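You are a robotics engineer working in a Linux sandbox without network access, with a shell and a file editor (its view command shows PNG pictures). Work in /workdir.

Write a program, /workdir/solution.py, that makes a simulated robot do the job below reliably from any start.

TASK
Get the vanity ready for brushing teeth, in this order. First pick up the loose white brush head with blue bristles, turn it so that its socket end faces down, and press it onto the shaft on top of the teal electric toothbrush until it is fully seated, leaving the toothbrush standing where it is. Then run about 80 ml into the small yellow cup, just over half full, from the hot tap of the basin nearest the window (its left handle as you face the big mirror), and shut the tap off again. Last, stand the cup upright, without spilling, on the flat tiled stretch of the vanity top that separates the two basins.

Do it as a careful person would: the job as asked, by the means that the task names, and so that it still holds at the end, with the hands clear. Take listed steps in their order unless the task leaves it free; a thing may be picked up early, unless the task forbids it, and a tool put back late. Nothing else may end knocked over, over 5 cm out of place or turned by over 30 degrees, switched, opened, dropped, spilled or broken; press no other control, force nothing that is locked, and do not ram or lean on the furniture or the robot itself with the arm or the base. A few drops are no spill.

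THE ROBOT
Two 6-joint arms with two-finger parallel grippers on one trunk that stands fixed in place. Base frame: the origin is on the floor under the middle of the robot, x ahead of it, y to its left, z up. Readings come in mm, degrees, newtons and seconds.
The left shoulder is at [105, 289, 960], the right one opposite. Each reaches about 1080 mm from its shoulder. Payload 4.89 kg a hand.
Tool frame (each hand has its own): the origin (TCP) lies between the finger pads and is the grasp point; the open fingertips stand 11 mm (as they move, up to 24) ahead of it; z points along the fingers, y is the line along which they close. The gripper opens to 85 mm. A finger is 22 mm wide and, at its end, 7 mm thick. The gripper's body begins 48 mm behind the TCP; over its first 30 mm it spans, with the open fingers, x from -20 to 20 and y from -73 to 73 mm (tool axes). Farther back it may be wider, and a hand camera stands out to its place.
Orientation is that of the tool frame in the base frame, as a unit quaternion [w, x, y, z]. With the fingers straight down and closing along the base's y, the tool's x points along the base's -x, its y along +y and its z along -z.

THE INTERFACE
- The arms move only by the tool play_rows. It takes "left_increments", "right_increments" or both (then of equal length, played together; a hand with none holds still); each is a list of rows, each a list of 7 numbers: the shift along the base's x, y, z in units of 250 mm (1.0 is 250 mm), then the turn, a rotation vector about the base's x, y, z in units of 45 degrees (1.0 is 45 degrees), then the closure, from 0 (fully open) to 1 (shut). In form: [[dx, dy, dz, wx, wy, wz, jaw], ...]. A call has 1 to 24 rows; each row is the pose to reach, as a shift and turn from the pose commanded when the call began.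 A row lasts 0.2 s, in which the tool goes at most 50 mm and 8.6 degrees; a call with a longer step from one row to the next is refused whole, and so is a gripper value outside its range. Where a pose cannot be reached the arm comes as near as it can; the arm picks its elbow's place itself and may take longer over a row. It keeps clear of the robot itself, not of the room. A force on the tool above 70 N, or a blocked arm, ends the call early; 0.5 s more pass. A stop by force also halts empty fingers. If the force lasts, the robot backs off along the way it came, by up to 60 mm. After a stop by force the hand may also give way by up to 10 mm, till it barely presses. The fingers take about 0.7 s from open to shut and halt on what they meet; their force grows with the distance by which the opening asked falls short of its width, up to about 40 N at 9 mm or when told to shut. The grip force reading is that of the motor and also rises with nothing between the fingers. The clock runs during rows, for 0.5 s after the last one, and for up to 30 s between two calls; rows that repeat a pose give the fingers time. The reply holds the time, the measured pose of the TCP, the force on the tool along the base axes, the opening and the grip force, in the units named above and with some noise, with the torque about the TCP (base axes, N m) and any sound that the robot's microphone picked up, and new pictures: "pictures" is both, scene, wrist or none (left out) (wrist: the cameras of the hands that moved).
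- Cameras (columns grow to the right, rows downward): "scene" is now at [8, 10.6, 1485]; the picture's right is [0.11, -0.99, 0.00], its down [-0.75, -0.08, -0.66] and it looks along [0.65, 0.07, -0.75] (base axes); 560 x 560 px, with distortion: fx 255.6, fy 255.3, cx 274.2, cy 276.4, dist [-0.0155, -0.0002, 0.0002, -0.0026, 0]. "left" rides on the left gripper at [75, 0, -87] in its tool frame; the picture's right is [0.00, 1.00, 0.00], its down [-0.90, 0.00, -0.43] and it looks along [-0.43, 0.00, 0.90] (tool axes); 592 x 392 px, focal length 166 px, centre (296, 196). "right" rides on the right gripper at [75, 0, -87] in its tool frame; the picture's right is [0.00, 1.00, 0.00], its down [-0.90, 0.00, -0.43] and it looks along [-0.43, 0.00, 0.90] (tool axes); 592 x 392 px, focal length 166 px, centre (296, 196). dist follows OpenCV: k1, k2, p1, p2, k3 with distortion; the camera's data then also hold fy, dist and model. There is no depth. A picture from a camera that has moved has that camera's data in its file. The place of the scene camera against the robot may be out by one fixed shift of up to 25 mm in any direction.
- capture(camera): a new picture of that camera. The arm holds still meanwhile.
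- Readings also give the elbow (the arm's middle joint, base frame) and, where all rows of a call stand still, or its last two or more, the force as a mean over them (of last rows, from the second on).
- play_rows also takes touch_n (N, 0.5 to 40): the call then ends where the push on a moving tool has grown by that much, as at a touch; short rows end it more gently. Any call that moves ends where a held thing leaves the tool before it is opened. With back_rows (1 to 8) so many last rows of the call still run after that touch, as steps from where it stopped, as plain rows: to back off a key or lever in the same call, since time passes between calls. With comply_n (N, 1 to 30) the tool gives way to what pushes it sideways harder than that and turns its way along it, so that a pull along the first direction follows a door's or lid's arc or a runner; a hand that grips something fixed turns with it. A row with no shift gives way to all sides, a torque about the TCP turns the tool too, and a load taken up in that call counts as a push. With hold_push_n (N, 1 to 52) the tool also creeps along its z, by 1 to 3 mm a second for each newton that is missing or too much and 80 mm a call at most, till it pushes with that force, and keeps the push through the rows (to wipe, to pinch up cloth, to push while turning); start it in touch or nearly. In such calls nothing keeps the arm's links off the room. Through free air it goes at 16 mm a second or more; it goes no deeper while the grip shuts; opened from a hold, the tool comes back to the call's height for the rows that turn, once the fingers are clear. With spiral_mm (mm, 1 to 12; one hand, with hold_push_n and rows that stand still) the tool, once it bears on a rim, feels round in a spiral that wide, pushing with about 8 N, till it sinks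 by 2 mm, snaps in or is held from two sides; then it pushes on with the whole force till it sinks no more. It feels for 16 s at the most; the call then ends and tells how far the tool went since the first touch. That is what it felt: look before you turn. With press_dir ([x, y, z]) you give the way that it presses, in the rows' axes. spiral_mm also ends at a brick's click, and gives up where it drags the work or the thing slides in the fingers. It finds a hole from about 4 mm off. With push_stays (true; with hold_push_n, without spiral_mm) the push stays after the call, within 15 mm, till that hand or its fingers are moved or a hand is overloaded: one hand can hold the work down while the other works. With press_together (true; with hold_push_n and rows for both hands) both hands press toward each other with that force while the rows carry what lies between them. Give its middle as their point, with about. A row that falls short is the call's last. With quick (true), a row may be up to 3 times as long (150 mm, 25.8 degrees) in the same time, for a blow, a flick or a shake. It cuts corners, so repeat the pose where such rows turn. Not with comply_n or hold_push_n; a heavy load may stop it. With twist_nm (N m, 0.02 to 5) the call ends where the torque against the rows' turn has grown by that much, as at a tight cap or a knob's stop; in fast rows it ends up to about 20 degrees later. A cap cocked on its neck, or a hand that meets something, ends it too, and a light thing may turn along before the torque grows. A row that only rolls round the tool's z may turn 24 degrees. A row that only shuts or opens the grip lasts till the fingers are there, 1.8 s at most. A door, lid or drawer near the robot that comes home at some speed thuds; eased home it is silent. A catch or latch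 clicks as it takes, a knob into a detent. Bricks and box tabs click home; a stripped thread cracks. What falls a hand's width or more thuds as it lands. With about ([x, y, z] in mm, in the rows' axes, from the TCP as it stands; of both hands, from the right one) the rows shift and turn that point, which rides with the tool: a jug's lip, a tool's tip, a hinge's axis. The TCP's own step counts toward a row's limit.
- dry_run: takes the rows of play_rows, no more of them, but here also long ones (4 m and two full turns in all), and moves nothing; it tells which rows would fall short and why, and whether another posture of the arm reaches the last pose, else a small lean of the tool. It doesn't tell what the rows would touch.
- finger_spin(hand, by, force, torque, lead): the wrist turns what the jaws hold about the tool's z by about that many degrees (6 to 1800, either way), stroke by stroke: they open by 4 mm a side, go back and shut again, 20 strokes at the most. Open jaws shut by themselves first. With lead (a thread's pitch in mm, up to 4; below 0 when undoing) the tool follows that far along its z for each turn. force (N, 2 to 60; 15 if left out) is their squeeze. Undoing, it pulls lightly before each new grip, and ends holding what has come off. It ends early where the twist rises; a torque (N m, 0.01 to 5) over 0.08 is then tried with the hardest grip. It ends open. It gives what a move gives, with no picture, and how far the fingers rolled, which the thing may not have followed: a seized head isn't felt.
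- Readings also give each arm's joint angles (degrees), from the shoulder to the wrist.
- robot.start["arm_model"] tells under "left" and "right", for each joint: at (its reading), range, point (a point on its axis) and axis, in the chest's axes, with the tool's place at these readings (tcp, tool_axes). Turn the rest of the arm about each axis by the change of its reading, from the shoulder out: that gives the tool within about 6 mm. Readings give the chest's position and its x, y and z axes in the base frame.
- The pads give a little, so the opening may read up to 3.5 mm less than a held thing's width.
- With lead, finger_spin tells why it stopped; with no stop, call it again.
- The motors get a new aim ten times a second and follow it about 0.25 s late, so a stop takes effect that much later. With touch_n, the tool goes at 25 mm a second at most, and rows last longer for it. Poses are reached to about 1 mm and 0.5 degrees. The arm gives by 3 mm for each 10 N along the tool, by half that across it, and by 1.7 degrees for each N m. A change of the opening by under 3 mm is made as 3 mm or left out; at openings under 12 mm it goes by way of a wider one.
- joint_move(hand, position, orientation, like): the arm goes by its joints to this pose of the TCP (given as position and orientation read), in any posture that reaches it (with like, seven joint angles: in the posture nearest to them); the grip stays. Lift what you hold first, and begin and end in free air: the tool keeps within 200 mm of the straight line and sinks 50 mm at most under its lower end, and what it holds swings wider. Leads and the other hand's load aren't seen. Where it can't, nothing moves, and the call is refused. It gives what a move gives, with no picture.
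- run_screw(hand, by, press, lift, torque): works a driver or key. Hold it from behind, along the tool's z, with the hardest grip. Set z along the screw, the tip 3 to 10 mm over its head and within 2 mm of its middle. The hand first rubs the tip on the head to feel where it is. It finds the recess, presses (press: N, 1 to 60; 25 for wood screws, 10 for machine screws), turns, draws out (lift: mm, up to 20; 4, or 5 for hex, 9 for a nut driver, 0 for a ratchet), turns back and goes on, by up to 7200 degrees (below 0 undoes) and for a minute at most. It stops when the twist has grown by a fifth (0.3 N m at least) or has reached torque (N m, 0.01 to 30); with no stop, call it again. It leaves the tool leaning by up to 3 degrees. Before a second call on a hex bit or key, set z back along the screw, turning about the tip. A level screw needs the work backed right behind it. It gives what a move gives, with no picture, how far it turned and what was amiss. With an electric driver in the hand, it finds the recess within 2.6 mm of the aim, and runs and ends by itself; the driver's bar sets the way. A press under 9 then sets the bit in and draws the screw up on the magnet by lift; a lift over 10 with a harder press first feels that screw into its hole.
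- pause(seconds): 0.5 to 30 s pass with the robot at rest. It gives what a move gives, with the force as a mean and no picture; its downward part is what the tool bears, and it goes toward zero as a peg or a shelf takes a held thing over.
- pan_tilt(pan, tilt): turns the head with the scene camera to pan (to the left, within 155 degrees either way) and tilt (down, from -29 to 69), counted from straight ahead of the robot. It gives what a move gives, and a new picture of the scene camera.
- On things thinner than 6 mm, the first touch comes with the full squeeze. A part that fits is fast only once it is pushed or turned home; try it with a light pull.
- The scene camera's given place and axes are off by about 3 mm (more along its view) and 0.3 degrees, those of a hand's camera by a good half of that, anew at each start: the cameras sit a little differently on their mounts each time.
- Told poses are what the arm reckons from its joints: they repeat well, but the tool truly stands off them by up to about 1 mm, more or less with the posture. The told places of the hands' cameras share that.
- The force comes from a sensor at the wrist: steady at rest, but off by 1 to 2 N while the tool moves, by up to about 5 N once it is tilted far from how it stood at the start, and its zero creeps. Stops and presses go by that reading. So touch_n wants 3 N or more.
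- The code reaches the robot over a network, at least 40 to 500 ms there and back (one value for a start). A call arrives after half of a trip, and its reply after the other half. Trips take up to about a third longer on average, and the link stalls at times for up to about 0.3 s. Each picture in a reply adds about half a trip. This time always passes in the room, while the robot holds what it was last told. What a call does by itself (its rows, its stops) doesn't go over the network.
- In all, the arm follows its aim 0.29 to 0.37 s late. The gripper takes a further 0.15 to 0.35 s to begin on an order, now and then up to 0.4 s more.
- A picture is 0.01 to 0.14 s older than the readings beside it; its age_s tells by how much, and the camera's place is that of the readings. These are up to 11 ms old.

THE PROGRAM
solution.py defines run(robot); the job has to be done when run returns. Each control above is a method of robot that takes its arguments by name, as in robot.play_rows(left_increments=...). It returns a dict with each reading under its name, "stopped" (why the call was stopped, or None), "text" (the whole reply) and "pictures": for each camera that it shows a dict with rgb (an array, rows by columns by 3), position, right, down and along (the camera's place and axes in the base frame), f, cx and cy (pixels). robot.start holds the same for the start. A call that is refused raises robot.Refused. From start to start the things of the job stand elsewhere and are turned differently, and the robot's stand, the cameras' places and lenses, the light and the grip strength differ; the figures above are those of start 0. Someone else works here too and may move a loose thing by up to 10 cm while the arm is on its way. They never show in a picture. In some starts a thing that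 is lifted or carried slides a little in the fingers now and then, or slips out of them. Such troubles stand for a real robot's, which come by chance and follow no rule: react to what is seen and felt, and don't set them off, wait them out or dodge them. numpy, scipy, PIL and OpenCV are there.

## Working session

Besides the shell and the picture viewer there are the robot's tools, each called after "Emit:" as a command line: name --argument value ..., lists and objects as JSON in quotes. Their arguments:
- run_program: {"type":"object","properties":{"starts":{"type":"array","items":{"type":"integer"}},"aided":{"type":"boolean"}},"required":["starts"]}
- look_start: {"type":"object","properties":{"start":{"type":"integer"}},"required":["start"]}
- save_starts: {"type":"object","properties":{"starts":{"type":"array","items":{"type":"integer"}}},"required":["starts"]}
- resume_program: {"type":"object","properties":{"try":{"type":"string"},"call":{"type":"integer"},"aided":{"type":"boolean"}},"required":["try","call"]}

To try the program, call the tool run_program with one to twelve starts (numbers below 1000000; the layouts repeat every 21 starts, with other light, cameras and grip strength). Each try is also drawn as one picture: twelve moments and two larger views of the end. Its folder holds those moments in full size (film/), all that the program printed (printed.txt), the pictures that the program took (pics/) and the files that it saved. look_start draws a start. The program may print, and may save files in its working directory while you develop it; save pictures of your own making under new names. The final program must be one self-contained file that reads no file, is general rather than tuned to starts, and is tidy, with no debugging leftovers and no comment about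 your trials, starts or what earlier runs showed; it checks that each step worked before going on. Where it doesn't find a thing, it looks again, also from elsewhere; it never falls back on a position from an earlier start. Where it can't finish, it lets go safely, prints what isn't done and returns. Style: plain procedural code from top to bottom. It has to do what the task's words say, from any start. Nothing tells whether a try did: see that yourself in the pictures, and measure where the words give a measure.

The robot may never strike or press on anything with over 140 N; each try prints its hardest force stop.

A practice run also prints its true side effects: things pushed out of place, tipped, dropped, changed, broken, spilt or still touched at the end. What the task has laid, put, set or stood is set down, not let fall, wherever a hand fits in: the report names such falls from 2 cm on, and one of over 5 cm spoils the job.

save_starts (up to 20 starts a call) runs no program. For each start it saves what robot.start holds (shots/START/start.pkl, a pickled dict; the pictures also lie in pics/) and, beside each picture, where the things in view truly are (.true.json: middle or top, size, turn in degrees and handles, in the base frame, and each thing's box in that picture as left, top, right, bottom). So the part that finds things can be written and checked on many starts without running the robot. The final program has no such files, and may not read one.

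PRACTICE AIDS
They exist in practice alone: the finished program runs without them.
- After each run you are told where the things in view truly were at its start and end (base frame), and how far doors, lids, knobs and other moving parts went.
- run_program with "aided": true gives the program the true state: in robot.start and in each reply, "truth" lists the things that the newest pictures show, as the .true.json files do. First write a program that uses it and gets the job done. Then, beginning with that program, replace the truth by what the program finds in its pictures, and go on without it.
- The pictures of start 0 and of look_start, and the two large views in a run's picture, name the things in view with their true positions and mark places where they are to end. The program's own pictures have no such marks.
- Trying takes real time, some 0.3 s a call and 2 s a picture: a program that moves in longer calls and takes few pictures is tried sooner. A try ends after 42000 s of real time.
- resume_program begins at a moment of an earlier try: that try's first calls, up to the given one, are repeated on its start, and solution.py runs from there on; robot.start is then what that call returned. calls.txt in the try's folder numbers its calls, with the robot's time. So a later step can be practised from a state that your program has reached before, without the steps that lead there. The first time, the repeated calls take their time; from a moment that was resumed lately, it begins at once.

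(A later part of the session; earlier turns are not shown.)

Emit:
run_program --starts '[312,313,314,315,316,317,318,319,320,4711,58213,902447]'

```text
start 312: the program ran to its end; ended at 220 s after 133 calls; force stops 0; side effects: none; picture: runs/046_start312/film.png
truly, at the start (base frame, mm): electric toothbrush middle [531.0, 106.0, 996.0], turned -128.0 degrees; rinse cup middle [721.0, 174.0, 948.0], turned 146.0 degrees; orange cleaning cloth middle [627.0, -101.0, 945.0], its own corners [[594.0, -234.0, 916.0], [742.0, -111.0, 916.0], [684.0, -11.0, 916.0], [494.0, -50.0, 916.0]], 57% lying open; worn toothbrush head middle [615.0, 187.0, 920.0], turned 90.0 degrees; grey cleaning cloth middle [529.0, 337.0, 926.0], its own corners [[425.0, 253.0, 867.0], [670.0, 289.0, 933.0], [667.0, 368.0, 895.0], [413.0, 414.0, 874.0]], 36% lying open
truly, at the end (base frame, mm): electric toothbrush middle [531.0, 106.0, 996.0], turned -128.0 degrees; rinse cup middle [866.0, 137.0, 948.0], turned 131.0 degrees; vanity top top [720.0, -60.0, 913.0], turned 0.0 degrees; worn toothbrush head middle [529.0, 104.0, 1098.0], turned -39.0 degrees; orange cleaning cloth middle [627.0, -101.0, 945.0], its own corners [[594.0, -234.0, 916.0], [742.0, -111.0, 916.0], [684.0, -11.0, 916.0], [494.0, -50.0, 916.0]], 57% lying open; grey cleaning cloth middle [529.0, 337.0, 926.0], its own corners [[425.0, 253.0, 867.0], [670.0, 289.0, 933.0], [667.0, 368.0, 895.0], [413.0, 414.0, 874.0]], 36% lying open
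truly, parts that move: window side cold tap turns from 0 (shut) to 80 (open) degrees: 0 at the start, 0 to 0 on the way, 0 at the end; window side hot tap turns from 0 (shut) to 80 (open) degrees: 0 at the start, 0 to 10.2 on the way, 0 at the end; electric toothbrush start button slides from 0 (shut) to 2 (open) mm: -0 at the start, -0 to -0 on the way, -0 at the end; dish soap bottle lid turns from 0 (shut) to 150 (open) degrees: -0 at the start, -0 to -0 on the way, -0 at the end; window side drain stopper slides from 0 (shut) to 8 (open) mm: 0 at the start, 0 to 0 on the way, 0 at the end; window side top vanity drawer slides from 0 (shut) to 350 (open) mm: 0 at the start, 0 to 0 on the way, 0 at the end; window side drain lift rod slides from 0 (shut) to 24 (open) mm: -0 at the start, -0 to -0 on the way, -0 at the end
The cup holds about 80 ml.
Done.

start 313: the program ran to its end; ended at 281 s after 147 calls; force stops 0; side effects: none; picture: runs/046_start313/film.png
truly, at the start (base frame, mm): electric toothbrush middle [507.0, 80.0, 996.0], turned 77.0 degrees; rinse cup middle [797.0, 47.0, 948.0], turned 102.0 degrees; vanity top top [720.0, -60.0, 913.0], turned 0.0 degrees; grey cleaning cloth middle [529.0, 337.0, 926.0], its own corners [[425.0, 253.0, 867.0], [670.0, 289.0, 933.0], [667.0, 368.0, 895.0], [413.0, 414.0, 874.0]], 36% lying open; orange cleaning cloth middle [627.0, -101.0, 945.0], its own corners [[594.0, -234.0, 916.0], [742.0, -111.0, 916.0], [684.0, -11.0, 916.0], [494.0, -50.0, 916.0]], 57% lying open; worn toothbrush head middle [615.0, 187.0, 920.0], turned 90.0 degrees
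truly, at the end (base frame, mm): electric toothbrush middle [506.0, 80.0, 996.0], turned 78.0 degrees; rinse cup middle [863.0, 136.0, 948.0], turned 87.0 degrees; vanity top top [720.0, -60.0, 913.0], turned 0.0 degrees; worn toothbrush head middle [505.0, 78.0, 1098.0], turned -38.0 degrees; orange cleaning cloth middle [627.0, -101.0, 945.0], its own corners [[594.0, -234.0, 916.0], [742.0, -111.0, 916.0], [684.0, -11.0, 916.0], [494.0, -50.0, 916.0]], 57% lying open; grey cleaning cloth middle [529.0, 337.0, 926.0], its own corners [[425.0, 253.0, 867.0], [670.0, 289.0, 933.0], [667.0, 368.0, 895.0], [413.0, 414.0, 874.0]], 36% lying open; dish soap bottle lid middle [777.0, -352.0, 1107.0], turned to -0.0 degrees (shut 0.0, open 150.0)
truly, parts that move: dish soap bottle lid turns from 0 (shut) to 150 (open) degrees: -0 at the start, -0 to -0 on the way, -0 at the end; window side cold tap turns from 0 (shut) to 80 (open) degrees: 0 at the start, 0 to 0 on the way, 0 at the end; window side hot tap turns from 0 (shut) to 80 (open) degrees: 0 at the start, 0 to 8.8 on the way, 0 at the end; electric toothbrush start button slides from 0 (shut) to 2 (open) mm: -0 at the start, -0 to -0 on the way, -0 at the end; window side drain stopper slides from 0 (shut) to 8 (open) mm: 0 at the start, 0 to 0 on the way, 0 at the end; window side top vanity drawer slides from 0 (shut) to 350 (open) mm: 0 at the start, 0 to 0 on the way, 0 at the end; window side drain lift rod slides from 0 (shut) to 24 (open) mm: -0 at the start, -0 to -0 on the way, -0 at the end
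The cup holds about 79 ml.
Done.

start 314: the program ran to its end; ended at 218 s after 134 calls; force stops 0; side effects: none; picture: runs/046_start314/film.png
truly, at the start (base frame, mm): electric toothbrush middle [446.0, 132.0, 996.0], turned 58.0 degrees; rinse cup middle [799.0, 42.0, 948.0], turned 172.0 degrees; vanity top top [670.0, -60.0, 913.0], turned 0.0 degrees; grey cleaning cloth middle [479.0, 337.0, 926.0], its own corners [[375.0, 253.0, 867.0], [620.0, 289.0, 933.0], [617.0, 368.0, 895.0], [363.0, 414.0, 874.0]], 36% lying open; orange cleaning cloth middle [577.0, -101.0, 945.0], its own corners [[544.0, -234.0, 916.0], [692.0, -111.0, 916.0], [634.0, -11.0, 916.0], [444.0, -50.0, 916.0]], 57% lying open; dish soap bottle lid middle [644.0, -312.0, 1107.0], turned to -0.0 degrees (shut 0.0, open 150.0); window side safety outlet test button middle [650.0, 891.0, 1129.0], slid to -0.0 (shut 0.0, open 2.0); window side safety outlet reset button middle [650.0, 891.0, 1113.0], slid to -0.0 (shut 0.0, open 2.0); worn toothbrush head middle [565.0, 187.0, 920.0], turned 90.0 degrees; window side drain stopper middle [635.0, 515.0, 801.0], slid to 0.0 (shut 0.0, open 8.0); window side cold tap middle [838.0, 424.0, 959.0], turned to 0.0 degrees (shut 0.0, open 80.0)
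truly, at the end (base frame, mm): electric toothbrush middle [447.0, 133.0, 996.0], turned 58.0 degrees; rinse cup middle [813.0, 138.0, 948.0], turned 174.0 degrees; vanity top top [670.0, -60.0, 913.0], turned 0.0 degrees; worn toothbrush head middle [444.0, 132.0, 1098.0], turned -69.0 degrees; dish soap bottle lid middle [644.0, -312.0, 1107.0], turned to -0.0 degrees (shut 0.0, open 150.0); dish soap bottle middle [645.0, -312.0, 1008.0], turned -62.0 degrees; orange cleaning cloth middle [577.0, -101.0, 945.0], its own corners [[544.0, -234.0, 916.0], [692.0, -111.0, 916.0], [634.0, -11.0, 916.0], [444.0, -50.0, 916.0]], 57% lying open; grey cleaning cloth middle [479.0, 337.0, 926.0], its own corners [[375.0, 253.0, 867.0], [620.0, 289.0, 933.0], [617.0, 368.0, 895.0], [363.0, 414.0, 874.0]], 36% lying open
truly, parts that move: dish soap bottle lid turns from 0 (shut) to 150 (open) degrees: -0 at the start, -0 to -0 on the way, -0 at the end; window side safety outlet test button slides from 0 (shut) to 2 (open) mm: -0 at the start, -0 to -0 on the way, -0 at the end; window side safety outlet reset button slides from 0 (shut) to 2 (open) mm: -0 at the start, -0 to -0 on the way, -0 at the end; window side drain stopper slides from 0 (shut) to 8 (open) mm: 0 at the start, 0 to 0 on the way, 0 at the end; window side cold tap turns from 0 (shut) to 80 (open) degrees: 0 at the start, 0 to 0 on the way, 0 at the end; window side hot tap turns from 0 (shut) to 80 (open) degrees: 0 at the start, 0 to 9.6 on the way, 0 at the end; electric toothbrush start button slides from 0 (shut) to 2 (open) mm: -0 at the start, -0 to -0 on the way, -0 at the end; window side top vanity drawer slides from 0 (shut) to 350 (open) mm: 0 at the start, 0 to 0 on the way, 0 at the end
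The cup holds about 79 ml.
Done.

start 315: the program ran to its end; ended at 256 s after 141 calls; force stops 0; side effects: none; picture: runs/046_start315/film.png
truly, at the start (base frame, mm): electric toothbrush middle [688.0, 89.0, 996.0], turned 119.0 degrees; rinse cup middle [775.0, 161.0, 948.0], turned 59.0 degrees; vanity top top [720.0, -60.0, 913.0], turned 0.0 degrees; dish soap bottle lid middle [694.0, -312.0, 1107.0], turned to -0.0 degrees (shut 0.0, open 150.0); dish soap bottle middle [695.0, -312.0, 1008.0], turned -62.0 degrees; grey cleaning cloth middle [529.0, 337.0, 926.0], its own corners [[425.0, 253.0, 867.0], [670.0, 289.0, 933.0], [667.0, 368.0, 895.0], [413.0, 414.0, 874.0]], 36% lying open
truly, at the end (base frame, mm): electric toothbrush middle [688.0, 88.0, 996.0], turned 119.0 degrees; rinse cup middle [865.0, 134.0, 948.0], turned 85.0 degrees; vanity top top [720.0, -60.0, 913.0], turned 0.0 degrees; worn toothbrush head middle [687.0, 86.0, 1098.0], turned -35.0 degrees; electric toothbrush start button middle [702.0, 96.0, 1013.0], slid to -0.0 (shut 0.0, open 2.0); dish soap bottle lid middle [694.0, -312.0, 1107.0], turned to -0.0 degrees (shut 0.0, open 150.0); orange cleaning cloth middle [627.0, -101.0, 945.0], its own corners [[594.0, -234.0, 916.0], [742.0, -111.0, 916.0], [684.0, -11.0, 916.0], [494.0, -50.0, 916.0]], 57% lying open; grey cleaning cloth middle [529.0, 337.0, 926.0], its own corners [[425.0, 253.0, 867.0], [670.0, 289.0, 933.0], [667.0, 368.0, 895.0], [413.0, 414.0, 874.0]], 36% lying open; dish soap bottle middle [695.0, -312.0, 1008.0], turned -62.0 degrees
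truly, parts that move: dish soap bottle lid turns from 0 (shut) to 150 (open) degrees: -0 at the start, -0 to -0 on the way, -0 at the end; window side cold tap turns from 0 (shut) to 80 (open) degrees: 0 at the start, 0 to 0 on the way, 0 at the end; window side hot tap turns from 0 (shut) to 80 (open) degrees: 0 at the start, 0 to 11 on the way, 0 at the end; electric toothbrush start button slides from 0 (shut) to 2 (open) mm: -0 at the start, -0 to -0 on the way, -0 at the end; window side drain stopper slides from 0 (shut) to 8 (open) mm: 0 at the start, 0 to 0 on the way, 0 at the end; window side top vanity drawer slides from 0 (shut) to 350 (open) mm: 0 at the start, 0 to 0 on the way, 0 at the end; window side drain lift rod slides from 0 (shut) to 24 (open) mm: -0 at the start, -0 to -0 on the way, -0 at the end
The cup holds about 80 ml.
Done.

start 316: the program ran to its end; ended at 278 s after 157 calls; force stops 0; side effects: none; picture: runs/046_start316/film.png
truly, at the start (base frame, mm): electric toothbrush middle [572.0, 113.0, 996.0], turned -101.0 degrees; rinse cup middle [837.0, 278.0, 948.0], turned 31.0 degrees; vanity top top [720.0, 40.0, 913.0], turned 0.0 degrees; orange cleaning cloth middle [627.0, -1.0, 945.0], its own corners [[594.0, -134.0, 916.0], [742.0, -11.0, 916.0], [684.0, 89.0, 916.0], [494.0, 50.0, 916.0]], 57% lying open; grey cleaning cloth middle [529.0, 437.0, 926.0], its own corners [[425.0, 353.0, 867.0], [670.0, 389.0, 933.0], [667.0, 468.0, 895.0], [413.0, 514.0, 874.0]], 36% lying open
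truly, at the end (base frame, mm): electric toothbrush middle [571.0, 113.0, 996.0], turned -101.0 degrees; rinse cup middle [865.0, 235.0, 948.0], turned 16.0 degrees; vanity top top [720.0, 40.0, 913.0], turned 0.0 degrees; worn toothbrush head middle [570.0, 111.0, 1098.0], turned -40.0 degrees; orange cleaning cloth middle [627.0, -1.0, 945.0], its own corners [[594.0, -134.0, 916.0], [742.0, -11.0, 916.0], [684.0, 89.0, 916.0], [494.0, 50.0, 916.0]], 57% lying open; grey cleaning cloth middle [529.0, 437.0, 926.0], its own corners [[425.0, 353.0, 867.0], [670.0, 389.0, 933.0], [667.0, 468.0, 895.0], [413.0, 514.0, 874.0]], 36% lying open; dish soap bottle lid middle [777.0, -244.0, 1107.0], turned to -0.0 degrees (shut 0.0, open 150.0)
truly, parts that move: dish soap bottle lid turns from 0 (shut) to 150 (open) degrees: -0 at the start, -0 to -0 on the way, -0 at the end; window side cold tap turns from 0 (shut) to 80 (open) degrees: 0 at the start, 0 to 0 on the way, 0 at the end; window side drain stopper slides from 0 (shut) to 8 (open) mm: 0 at the start, 0 to 0 on the way, 0 at the end; electric toothbrush start button slides from 0 (shut) to 2 (open) mm: -0 at the start, -0 to -0 on the way, -0 at the end; window side top vanity drawer slides from 0 (shut) to 350 (open) mm: 0 at the start, 0 to 0 on the way, 0 at the end; window side drain lift rod slides from 0 (shut) to 24 (open) mm: -0 at the start, -0 to -0 on the way, -0 at the end; window side hot tap turns from 0 (shut) to 80 (open) degrees: 0 at the start, 0 to 10.5 on the way, 0 at the end
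The cup holds about 87 ml.
Done.

start 317: the program ran to its end; ended at 272 s after 150 calls; force stops 0; side effects: none; picture: runs/046_start317/film.png
truly, at the start (base frame, mm): electric toothbrush middle [855.0, 16.0, 996.0], turned 143.0 degrees; rinse cup middle [815.0, 278.0, 948.0], turned -57.0 degrees; grey cleaning cloth middle [529.0, 387.0, 926.0], its own corners [[425.0, 303.0, 867.0], [670.0, 339.0, 933.0], [667.0, 418.0, 895.0], [413.0, 464.0, 874.0]], 36% lying open; measuring tub lid middle [524.0, -888.0, 1118.0], turned -60.0 degrees
truly, at the end (base frame, mm): electric toothbrush middle [854.0, 16.0, 996.0], turned 143.0 degrees; rinse cup middle [864.0, 186.0, 948.0], turned -80.0 degrees; vanity top top [720.0, -10.0, 913.0], turned 0.0 degrees; worn toothbrush head middle [853.0, 14.0, 1098.0], turned -38.0 degrees; orange cleaning cloth middle [627.0, -51.0, 945.0], its own corners [[594.0, -184.0, 916.0], [742.0, -61.0, 916.0], [684.0, 39.0, 916.0], [494.0, 0.0, 916.0]], 57% lying open; electric toothbrush start button middle [864.0, 29.0, 1013.0], slid to -0.0 (shut 0.0, open 2.0); grey cleaning cloth middle [529.0, 387.0, 926.0], its own corners [[425.0, 303.0, 867.0], [670.0, 339.0, 933.0], [667.0, 418.0, 895.0], [413.0, 464.0, 874.0]], 36% lying open
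truly, parts that move: window side cold tap turns from 0 (shut) to 80 (open) degrees: 0 at the start, 0 to 0 on the way, 0 at the end; window side drain stopper slides from 0 (shut) to 8 (open) mm: 0 at the start, 0 to 0 on the way, 0 at the end; window side top vanity drawer slides from 0 (shut) to 350 (open) mm: 0 at the start, 0 to 0 on the way, 0 at the end; dish soap bottle lid turns from 0 (shut) to 150 (open) degrees: -0 at the start, -0 to -0 on the way, -0 at the end; electric toothbrush start button slides from 0 (shut) to 2 (open) mm: -0 at the start, -0 to -0 on the way, -0 at the end; window side drain lift rod slides from 0 (shut) to 24 (open) mm: -0 at the start, -0 to -0 on the way, -0 at the end; window side hot tap turns from 0 (shut) to 80 (open) degrees: 0 at the start, 0 to 8.6 on the way, 0 at the end
The cup holds about 81 ml.
Done.

start 318: the program ran to its end; ended at 240 s after 132 calls; force stops 0; side effects: none; picture: runs/046_start318/film.png
truly, at the start (base frame, mm): electric toothbrush middle [487.0, 211.0, 996.0], turned 137.0 degrees; rinse cup middle [715.0, 83.0, 948.0], turned -10.0 degrees; vanity top top [720.0, -60.0, 913.0], turned 0.0 degrees; orange cleaning cloth middle [627.0, -101.0, 945.0], its own corners [[594.0, -234.0, 916.0], [742.0, -111.0, 916.0], [684.0, -11.0, 916.0], [494.0, -50.0, 916.0]], 57% lying open; grey cleaning cloth middle [529.0, 337.0, 926.0], its own corners [[425.0, 253.0, 867.0], [670.0, 289.0, 933.0], [667.0, 368.0, 895.0], [413.0, 414.0, 874.0]], 36% lying open; worn toothbrush head middle [615.0, 187.0, 920.0], turned 90.0 degrees
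truly, at the end (base frame, mm): electric toothbrush middle [488.0, 211.0, 996.0], turned 137.0 degrees; rinse cup middle [864.0, 138.0, 948.0], turned 28.0 degrees; vanity top top [720.0, -60.0, 913.0], turned 0.0 degrees; worn toothbrush head middle [486.0, 210.0, 1098.0], turned -60.0 degrees; dish soap bottle lid middle [733.0, -312.0, 1107.0], turned to -0.0 degrees (shut 0.0, open 150.0); orange cleaning cloth middle [627.0, -101.0, 945.0], its own corners [[594.0, -234.0, 916.0], [742.0, -111.0, 916.0], [684.0, -11.0, 916.0], [494.0, -50.0, 916.0]], 57% lying open; grey cleaning cloth middle [529.0, 337.0, 926.0], its own corners [[425.0, 253.0, 867.0], [670.0, 289.0, 933.0], [667.0, 368.0, 895.0], [413.0, 414.0, 874.0]], 36% lying open; dish soap bottle middle [734.0, -312.0, 1008.0], turned -62.0 degrees
truly, parts that move: dish soap bottle lid turns from 0 (shut) to 150 (open) degrees: -0 at the start, -0 to -0 on the way, -0 at the end; window side cold tap turns from 0 (shut) to 80 (open) degrees: 0 at the start, 0 to 0 on the way, 0 at the end; window side hot tap turns from 0 (shut) to 80 (open) degrees: 0 at the start, 0 to 7.8 on the way, 0 at the end; electric toothbrush start button slides from 0 (shut) to 2 (open) mm: -0 at the start, -0 to -0 on the way, -0 at the end; window side drain stopper slides from 0 (shut) to 8 (open) mm: 0 at the start, 0 to 0 on the way, 0 at the end; window side top vanity drawer slides from 0 (shut) to 350 (open) mm: 0 at the start, 0 to 0 on the way, 0 at the end; window side drain lift rod slides from 0 (shut) to 24 (open) mm: -0 at the start, -0 to -0 on the way, -0 at the end
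The cup holds about 81 ml.
Done.

start 319: the program ran to its end; ended at 250 s after 159 calls; force stops 0; side effects: none; picture: runs/046_start319/film.png
truly, at the start (base frame, mm): electric toothbrush middle [700.0, 89.0, 996.0], turned 64.0 degrees; rinse cup middle [716.0, 189.0, 948.0], turned -4.0 degrees; vanity top top [720.0, -10.0, 913.0], turned 0.0 degrees; grey cleaning cloth middle [529.0, 387.0, 926.0], its own corners [[425.0, 303.0, 867.0], [670.0, 339.0, 933.0], [667.0, 418.0, 895.0], [413.0, 464.0, 874.0]], 36% lying open; orange cleaning cloth middle [627.0, -51.0, 945.0], its own corners [[594.0, -184.0, 916.0], [742.0, -61.0, 916.0], [684.0, 39.0, 916.0], [494.0, 0.0, 916.0]], 57% lying open; worn toothbrush head middle [615.0, 237.0, 920.0], turned 90.0 degrees
truly, at the end (base frame, mm): electric toothbrush middle [700.0, 88.0, 996.0], turned 64.0 degrees; rinse cup middle [866.0, 184.0, 948.0], turned -17.0 degrees; vanity top top [720.0, -10.0, 913.0], turned 0.0 degrees; worn toothbrush head middle [699.0, 86.0, 1098.0], turned -36.0 degrees; electric toothbrush start button middle [714.0, 81.0, 1013.0], slid to -0.0 (shut 0.0, open 2.0); dish soap bottle lid middle [702.0, -262.0, 1107.0], turned to -0.0 degrees (shut 0.0, open 150.0); orange cleaning cloth middle [627.0, -51.0, 945.0], its own corners [[594.0, -184.0, 916.0], [742.0, -61.0, 916.0], [684.0, 39.0, 916.0], [494.0, 0.0, 916.0]], 57% lying open; grey cleaning cloth middle [529.0, 387.0, 926.0], its own corners [[425.0, 303.0, 867.0], [670.0, 339.0, 933.0], [667.0, 418.0, 895.0], [413.0, 464.0, 874.0]], 36% lying open; dish soap bottle middle [703.0, -262.0, 1008.0], turned -62.0 degrees
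truly, parts that move: dish soap bottle lid turns from 0 (shut) to 150 (open) degrees: -0 at the start, -0 to -0 on the way, -0 at the end; window side cold tap turns from 0 (shut) to 80 (open) degrees: 0 at the start, 0 to 0 on the way, 0 at the end; window side drain stopper slides from 0 (shut) to 8 (open) mm: 0 at the start, 0 to 0 on the way, 0 at the end; window side top vanity drawer slides from 0 (shut) to 350 (open) mm: 0 at the start, 0 to 0 on the way, 0 at the end; window side drain lift rod slides from 0 (shut) to 24 (open) mm: -0 at the start, -0 to -0 on the way, -0 at the end; window side hot tap turns from 0 (shut) to 80 (open) degrees: 0 at the start, 0 to 10 on the way, 0 at the end; electric toothbrush start button slides from 0 (shut) to 2 (open) mm: -0 at the start, -0 to -0 on the way, -0 at the end
The cup holds about 81 ml.
Done.

start 320: the program ran to its end; ended at 237 s after 143 calls; force stops 0; side effects: none; picture: runs/046_start320/film.png
truly, at the start (base frame, mm): electric toothbrush middle [705.0, 148.0, 996.0], turned -37.0 degrees; rinse cup middle [795.0, 55.0, 948.0], turned 163.0 degrees; vanity top top [720.0, -60.0, 913.0], turned 0.0 degrees; orange cleaning cloth middle [627.0, -101.0, 945.0], its own corners [[594.0, -234.0, 916.0], [742.0, -111.0, 916.0], [684.0, -11.0, 916.0], [494.0, -50.0, 916.0]], 57% lying open; grey cleaning cloth middle [529.0, 337.0, 926.0], its own corners [[425.0, 253.0, 867.0], [670.0, 289.0, 933.0], [667.0, 368.0, 895.0], [413.0, 414.0, 874.0]], 36% lying open; worn toothbrush head middle [615.0, 187.0, 920.0], turned 90.0 degrees
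truly, at the end (base frame, mm): electric toothbrush middle [704.0, 148.0, 996.0], turned -37.0 degrees; rinse cup middle [860.0, 132.0, 948.0], turned -168.0 degrees; vanity top top [720.0, -60.0, 913.0], turned 0.0 degrees; worn toothbrush head middle [702.0, 147.0, 1098.0], turned -71.0 degrees; orange cleaning cloth middle [627.0, -101.0, 945.0], its own corners [[594.0, -234.0, 916.0], [742.0, -111.0, 916.0], [684.0, -11.0, 916.0], [494.0, -50.0, 916.0]], 57% lying open; grey cleaning cloth middle [529.0, 337.0, 926.0], its own corners [[425.0, 253.0, 867.0], [670.0, 289.0, 933.0], [667.0, 368.0, 895.0], [413.0, 414.0, 874.0]], 36% lying open; dish soap bottle lid middle [810.0, -312.0, 1107.0], turned to -0.0 degrees (shut 0.0, open 150.0)
truly, parts that move: dish soap bottle lid turns from 0 (shut) to 150 (open) degrees: -0 at the start, -0 to -0 on the way, -0 at the end; window side cold tap turns from 0 (shut) to 80 (open) degrees: 0 at the start, 0 to 0 on the way, 0 at the end; window side hot tap turns from 0 (shut) to 80 (open) degrees: 0 at the start, 0 to 10.3 on the way, 0 at the end; electric toothbrush start button slides from 0 (shut) to 2 (open) mm: -0 at the start, -0 to -0 on the way, -0 at the end; window side drain stopper slides from 0 (shut) to 8 (open) mm: 0 at the start, 0 to 0 on the way, 0 at the end; window side top vanity drawer slides from 0 (shut) to 350 (open) mm: 0 at the start, 0 to 0 on the way, 0 at the end; window side drain lift rod slides from 0 (shut) to 24 (open) mm: -0 at the start, -0 to -0 on the way, -0 at the end
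The cup holds about 81 ml.
Done.

start 4711: the program ran to its end; ended at 252 s after 162 calls; force stops 0; side effects: none; picture: runs/046_start4711/film.png
truly, at the start (base frame, mm): electric toothbrush middle [599.0, 82.0, 996.0], turned 15.0 degrees; rinse cup middle [736.0, 228.0, 948.0], turned 93.0 degrees; vanity top top [720.0, -60.0, 913.0], turned 0.0 degrees; grey cleaning cloth middle [529.0, 337.0, 926.0], its own corners [[425.0, 253.0, 867.0], [670.0, 289.0, 933.0], [667.0, 368.0, 895.0], [413.0, 414.0, 874.0]], 36% lying open; orange cleaning cloth middle [627.0, -101.0, 945.0], its own corners [[594.0, -234.0, 916.0], [742.0, -111.0, 916.0], [684.0, -11.0, 916.0], [494.0, -50.0, 916.0]], 57% lying open; worn toothbrush head middle [615.0, 187.0, 920.0], turned 90.0 degrees
truly, at the end (base frame, mm): electric toothbrush middle [599.0, 81.0, 996.0], turned 14.0 degrees; rinse cup middle [863.0, 139.0, 948.0], turned 78.0 degrees; vanity top top [720.0, -60.0, 913.0], turned 0.0 degrees; worn toothbrush head middle [598.0, 78.0, 1098.0], turned -23.0 degrees; orange cleaning cloth middle [627.0, -101.0, 945.0], its own corners [[594.0, -234.0, 916.0], [742.0, -111.0, 916.0], [684.0, -11.0, 916.0], [494.0, -50.0, 916.0]], 57% lying open; grey cleaning cloth middle [529.0, 337.0, 926.0], its own corners [[425.0, 253.0, 867.0], [670.0, 289.0, 933.0], [667.0, 368.0, 895.0], [413.0, 414.0, 874.0]], 36% lying open; dish soap bottle lid middle [807.0, -312.0, 1107.0], turned to -0.0 degrees (shut 0.0, open 150.0)
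truly, parts that move: dish soap bottle lid turns from 0 (shut) to 150 (open) degrees: -0 at the start, -0 to -0 on the way, -0 at the end; window side cold tap turns from 0 (shut) to 80 (open) degrees: 0 at the start, 0 to 0 on the way, 0 at the end; window side hot tap turns from 0 (shut) to 80 (open) degrees: 0 at the start, 0 to 9.6 on the way, 0 at the end; window side drain stopper slides from 0 (shut) to 8 (open) mm: 0 at the start, 0 to 0 on the way, 0 at the end; window side top vanity drawer slides from 0 (shut) to 350 (open) mm: 0 at the start, 0 to 0 on the way, 0 at the end; electric toothbrush start button slides from 0 (shut) to 2 (open) mm: -0 at the start, -0 to -0 on the way, -0 at the end; window side drain lift rod slides from 0 (shut) to 24 (open) mm: -0 at the start, -0 to -0 on the way, -0 at the end
The cup holds about 80 ml.
Done.

start 58213: the program ran to its end; ended at 279 s after 146 calls; force stops 0; side effects: none; picture: runs/046_start58213/film.png
truly, at the start (base frame, mm): electric toothbrush middle [572.0, 113.0, 996.0], turned -102.0 degrees; rinse cup middle [837.0, 278.0, 948.0], turned 31.0 degrees; vanity top top [720.0, 40.0, 913.0], turned 0.0 degrees; electric toothbrush start button middle [556.0, 116.0, 1013.0], slid to -0.0 (shut 0.0, open 2.0); grey cleaning cloth middle [529.0, 437.0, 926.0], its own corners [[425.0, 353.0, 867.0], [670.0, 389.0, 933.0], [667.0, 468.0, 895.0], [413.0, 514.0, 874.0]], 36% lying open; orange cleaning cloth middle [627.0, -1.0, 945.0], its own corners [[594.0, -134.0, 916.0], [742.0, -11.0, 916.0], [684.0, 89.0, 916.0], [494.0, 50.0, 916.0]], 57% lying open; worn toothbrush head middle [615.0, 287.0, 920.0], turned 90.0 degrees
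truly, at the end (base frame, mm): electric toothbrush middle [572.0, 114.0, 996.0], turned -101.0 degrees; rinse cup middle [871.0, 236.0, 948.0], turned 17.0 degrees; vanity top top [720.0, 40.0, 913.0], turned 0.0 degrees; worn toothbrush head middle [570.0, 112.0, 1098.0], turned -38.0 degrees; orange cleaning cloth middle [627.0, -1.0, 945.0], its own corners [[594.0, -134.0, 916.0], [742.0, -11.0, 916.0], [684.0, 89.0, 916.0], [494.0, 50.0, 916.0]], 57% lying open; grey cleaning cloth middle [529.0, 437.0, 926.0], its own corners [[425.0, 353.0, 867.0], [670.0, 389.0, 933.0], [667.0, 468.0, 895.0], [413.0, 514.0, 874.0]], 36% lying open; dish soap bottle lid middle [777.0, -244.0, 1107.0], turned to -0.0 degrees (shut 0.0, open 150.0)
truly, parts that move: electric toothbrush start button slides from 0 (shut) to 2 (open) mm: -0 at the start, -0 to -0 on the way, -0 at the end; dish soap bottle lid turns from 0 (shut) to 150 (open) degrees: -0 at the start, -0 to -0 on the way, -0 at the end; window side cold tap turns from 0 (shut) to 80 (open) degrees: 0 at the start, 0 to 0 on the way, 0 at the end; window side drain stopper slides from 0 (shut) to 8 (open) mm: 0 at the start, 0 to 0 on the way, 0 at the end; window side top vanity drawer slides from 0 (shut) to 350 (open) mm: 0 at the start, 0 to 0 on the way, 0 at the end; window side drain lift rod slides from 0 (shut) to 24 (open) mm: -0 at the start, -0 to -0 on the way, -0 at the end; window side hot tap turns from 0 (shut) to 80 (open) degrees: 0 at the start, 0 to 10.3 on the way, 0 at the end
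Trouble: the cup is no longer where it was
The cup holds about 79 ml.
Done.

start 902447: the program ran to its end; ended at 402 s after 233 calls; force stops 0; side effects: none; picture: runs/046_start902447/film.png
truly, at the start (base frame, mm): electric toothbrush middle [700.0, 195.0, 996.0], turned -11.0 degrees; rinse cup middle [757.0, 83.0, 948.0], turned -162.0 degrees; vanity top top [670.0, -60.0, 913.0], turned 0.0 degrees; orange cleaning cloth middle [577.0, -101.0, 945.0], its own corners [[544.0, -234.0, 916.0], [692.0, -111.0, 916.0], [634.0, -11.0, 916.0], [444.0, -50.0, 916.0]], 57% lying open; grey cleaning cloth middle [479.0, 337.0, 926.0], its own corners [[375.0, 253.0, 867.0], [620.0, 289.0, 933.0], [617.0, 368.0, 895.0], [363.0, 414.0, 874.0]], 36% lying open; worn toothbrush head middle [565.0, 187.0, 920.0], turned 90.0 degrees
truly, at the end (base frame, mm): electric toothbrush middle [700.0, 194.0, 996.0], turned -11.0 degrees; rinse cup middle [634.0, 135.0, 948.0], turned 169.0 degrees; vanity top top [670.0, -60.0, 913.0], turned 0.0 degrees; worn toothbrush head middle [699.0, 197.0, 1098.0], turned -158.0 degrees; electric toothbrush start button middle [697.0, 179.0, 1013.0], slid to -0.0 (shut 0.0, open 2.0); orange cleaning cloth middle [577.0, -101.0, 945.0], its own corners [[544.0, -234.0, 916.0], [692.0, -111.0, 916.0], [634.0, -11.0, 916.0], [444.0, -50.0, 916.0]], 57% lying open; grey cleaning cloth middle [478.0, 337.0, 925.0], its own corners [[374.0, 251.0, 867.0], [619.0, 289.0, 933.0], [616.0, 367.0, 895.0], [363.0, 415.0, 872.0]], 37% lying open
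truly, parts that move: window side cold tap turns from 0 (shut) to 80 (open) degrees: 0 at the start, 0 to 0 on the way, 0 at the end; window side hot tap turns from 0 (shut) to 80 (open) degrees: 0 at the start, 0 to 10.4 on the way, 0 at the end; electric toothbrush start button slides from 0 (shut) to 2 (open) mm: -0 at the start, -0 to -0 on the way, -0 at the end; window side drain stopper slides from 0 (shut) to 8 (open) mm: 0 at the start, 0 to 0 on the way, 0 at the end; window side top vanity drawer slides from 0 (shut) to 350 (open) mm: 0 at the start, 0 to 0 on the way, 0 at the end; window side drain lift rod slides from 0 (shut) to 24 (open) mm: -0 at the start, -0 to -0 on the way, -0 at the end; dish soap bottle lid turns from 0 (shut) to 150 (open) degrees: -0 at the start, -0 to -0 on the way, -0 at the end; doorway side hot tap turns from 0 (shut) to 80 (open) degrees: 0 at the start, 0 to 0 on the way, 0 at the end
Trouble: the socket did not find the shaft
Trouble: stopped in row 1 (left hand): the arm was blocked (forearm on something outside); the commanded pose is now the measured one
Trouble: the toothbrush was not found
Trouble: the left arm did not get where it should
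Trouble: the left arm did not get where it should
Trouble: the left arm did not get where it should
Trouble: stopped in row 5 (left hand): the held thing left the tool; the commanded pose is now the measured one
The cup holds about 80 ml.
Done.
```

```bash
cd /workdir && cmp solution.py runs/044_start300/solution.py && echo same && wc -l solution.py && ls runs | tail -30 && ls runs/046_start902447 && cat runs/046_start902447/printed.txt
```

```text
same
1657 solution.py
039_start200
040_start203
041_start203
042_start203
043_start203
044_start300
044_start301
044_start302
044_start303
044_start304
044_start305
044_start306
044_start307
044_start308
044_start309
044_start310
044_start311
045_start308
046_start312
046_start313
046_start314
046_start315
046_start316
046_start317
046_start318
046_start319
046_start320
046_start4711
046_start58213
046_start902447
calls.txt
film
film.png
pics
printed.txt
solution.py
Trouble: the socket did not find the shaft
Trouble: stopped in row 1 (left hand): the arm was blocked (forearm on something outside); the commanded pose is now the measured one
Trouble: the toothbrush was not found
Trouble: the left arm did not get where it should
Trouble: the left arm did not get where it should
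Trouble: the left arm did not get where it should
Trouble: stopped in row 5 (left hand): the held thing left the tool; the commanded pose is now the measured one
The cup holds about 80 ml.
Done.
```

```bash
cd /workdir && cat runs/046_start902447/calls.txt | cut -c1-220 | head -330
```

```text
1 1.2 s play_rows
2 4.2 s play_rows
3 6.4 s play_rows
4 6.7 s capture
5 11.6 s play_rows
6 11.8 s capture
7 13.8 s play_rows
8 14.0 s capture
9 14.5 s capture
10 16.0 s play_rows
11 17.8 s play_rows
12 18.2 s capture
13 20.4 s play_rows
14 21.5 s play_rows
15 21.8 s capture
16 23.8 s play_rows
17 24.1 s capture
18 26.3 s play_rows
19 29.3 s play_rows
20 30.4 s play_rows
21 33.1 s play_rows
22 35.2 s play_rows
23 36.9 s play_rows
24 41.4 s play_rows
25 45.6 s play_rows
26 45.9 s capture
27 47.2 s play_rows
28 47.5 s capture
29 49.7 s play_rows
30 49.9 s capture
31 51.3 s play_rows
32 51.5 s capture
33 53.7 s play_rows
34 55.4 s play_rows
35 55.7 s capture
36 57.0 s play_rows
37 58.1 s play_rows
38 59.2 s play_rows
39 60.3 s play_rows
40 61.4 s play_rows
41 62.5 s play_rows
42 63.6 s play_rows
43 64.7 s play_rows
44 65.7 s play_rows
45 66.8 s play_rows
46 67.9 s play_rows
47 71.6 s play_rows
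48 73.7 s play_rows
49 75.7 s play_rows
50 76.0 s capture
51 78.1 s play_rows
52 78.4 s capture
53 80.5 s play_rows
54 80.8 s capture
55 82.1 s play_rows
56 82.4 s capture
57 84.0 s play_rows
58 84.3 s capture
59 85.8 s play_rows
60 87.9 s play_rows
61 89.8 s play_rows
62 90.1 s capture
63 92.4 s play_rows
64 92.7 s capture
65 94.6 s play_rows
66 94.9 s capture
67 97.7 s play_rows
68 98.0 s capture
69 100.3 s play_rows
70 103.5 s play_rows
71 103.7 s capture
72 105.9 s play_rows
73 108.1 s play_rows
74 109.4 s play_rows
75 109.6 s capture
76 111.1 s play_rows
77 113.2 s play_rows
78 114.5 s play_rows
79 114.8 s capture
80 116.1 s play_rows
81 118.2 s play_rows
82 119.5 s play_rows
83 119.8 s capture
84 122.3 s play_rows
85 122.6 s capture
86 124.7 s play_rows
87 127.0 s play_rows
88 128.7 s play_rows
89 130.8 s play_rows
90 134.4 s play_rows
91 138.0 s play_rows
92 138.3 s capture
93 141.3 s play_rows
94 141.6 s capture
95 143.4 s play_rows
96 143.6 s capture
97 146.4 s play_rows
98 146.7 s capture
99 148.7 s play_rows
100 148.9 s capture
101 151.5 s play_rows
102 151.8 s capture
103 154.2 s play_rows
104 154.5 s capture
105 159.1 s play_rows
106 160.2 s play_rows
107 160.5 s capture
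108 162.4 s play_rows
109 162.7 s capture
110 164.3 s play_rows
111 167.3 s play_rows
112 168.4 s play_rows
113 171.1 s play_rows
114 173.2 s play_rows
115 174.9 s play_rows
116 180.8 s play_rows
117 182.3 s play_rows
118 182.6 s capture
119 192.1 s play_rows
120 193.3 s play_rows
121 193.6 s capture
122 195.8 s play_rows
123 196.0 s capture
124 198.2 s play_rows
125 198.5 s capture
126 199.8 s play_rows
127 200.1 s capture
128 202.2 s play_rows
129 204.1 s play_rows
130 204.4 s capture
131 205.7 s play_rows
132 206.8 s play_rows
133 207.9 s play_rows
134 211.8 s play_rows
135 212.9 s play_rows
136 214.0 s play_rows
137 215.1 s play_rows
138 216.2 s play_rows
139 217.2 s play_rows
140 218.3 s play_rows
141 219.4 s play_rows
142 220.5 s play_rows
143 221.6 s play_rows
144 222.9 s play_rows
145 225.6 s play_rows
146 227.3 s play_rows
147 227.6 s capture
148 231.3 s play_rows
149 234.8 s play_rows
150 235.1 s capture
151 238.8 s play_rows
152 239.0 s capture
153 242.2 s play_rows
154 242.5 s capture
155 246.9 s play_rows
156 247.2 s capture
157 254.7 s play_rows
158 255.0 s capture
159 258.6 s play_rows
160 259.9 s play_rows
161 261.6 s play_rows
162 264.1 s play_rows
163 265.8 s play_rows
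164 268.7 s play_rows
165 270.2 s play_rows
166 271.7 s play_rows
167 275.2 s play_rows
168 275.5 s capture
169 282.0 s play_rows
170 283.5 s play_rows
171 284.6 s play_rows
172 284.8 s capture
173 286.5 s play_rows
174 286.8 s capture
175 288.1 s play_rows
176 290.6 s play_rows
177 293.3 s play_rows
178 294.8 s play_rows
179 301.5 s play_rows
180 302.6 s play_rows
181 302.8 s capture
182 304.8 s play_rows
183 306.6 s pause
184 308.4 s pause
185 310.1 s pause
186 311.9 s pause
187 313.7 s pause
188 315.4 s pause
189 317.1 s play_rows
190 318.9 s pause
191 319.1 s capture
192 323.5 s play_rows
193 325.3 s pause
194 325.5 s capture
195 328.7 s play_rows
196 330.5 s pause
197 330.8 s capture
198 335.9 s play_rows
199 338.5 s play_rows
200 341.0 s play_rows
201 342.7 s play_rows
202 344.2 s play_rows
203 344.5 s capture
204 347.1 s play_rows
205 347.3 s capture
206 351.1 s play_rows
207 352.4 s play_rows
208 354.1 s play_rows
209 356.8 s play_rows
210 358.7 s play_rows
211 361.2 s play_rows
212 362.6 s play_rows
213 364.1 s play_rows
214 367.5 s play_rows
215 367.7 s capture
216 371.2 s play_rows
217 372.3 s play_rows
218 372.6 s capture
219 374.3 s play_rows
220 374.6 s capture
221 375.9 s play_rows
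222 378.4 s play_rows
223 382.0 s play_rows
224 383.5 s play_rows
225 383.8 s capture
226 389.4 s play_rows
227 392.1 s play_rows
228 394.6 s play_rows
229 396.2 s play_rows
230 397.7 s play_rows
231 398.0 s capture
232 399.4 s play_rows
233 401.4 s play_rows
```

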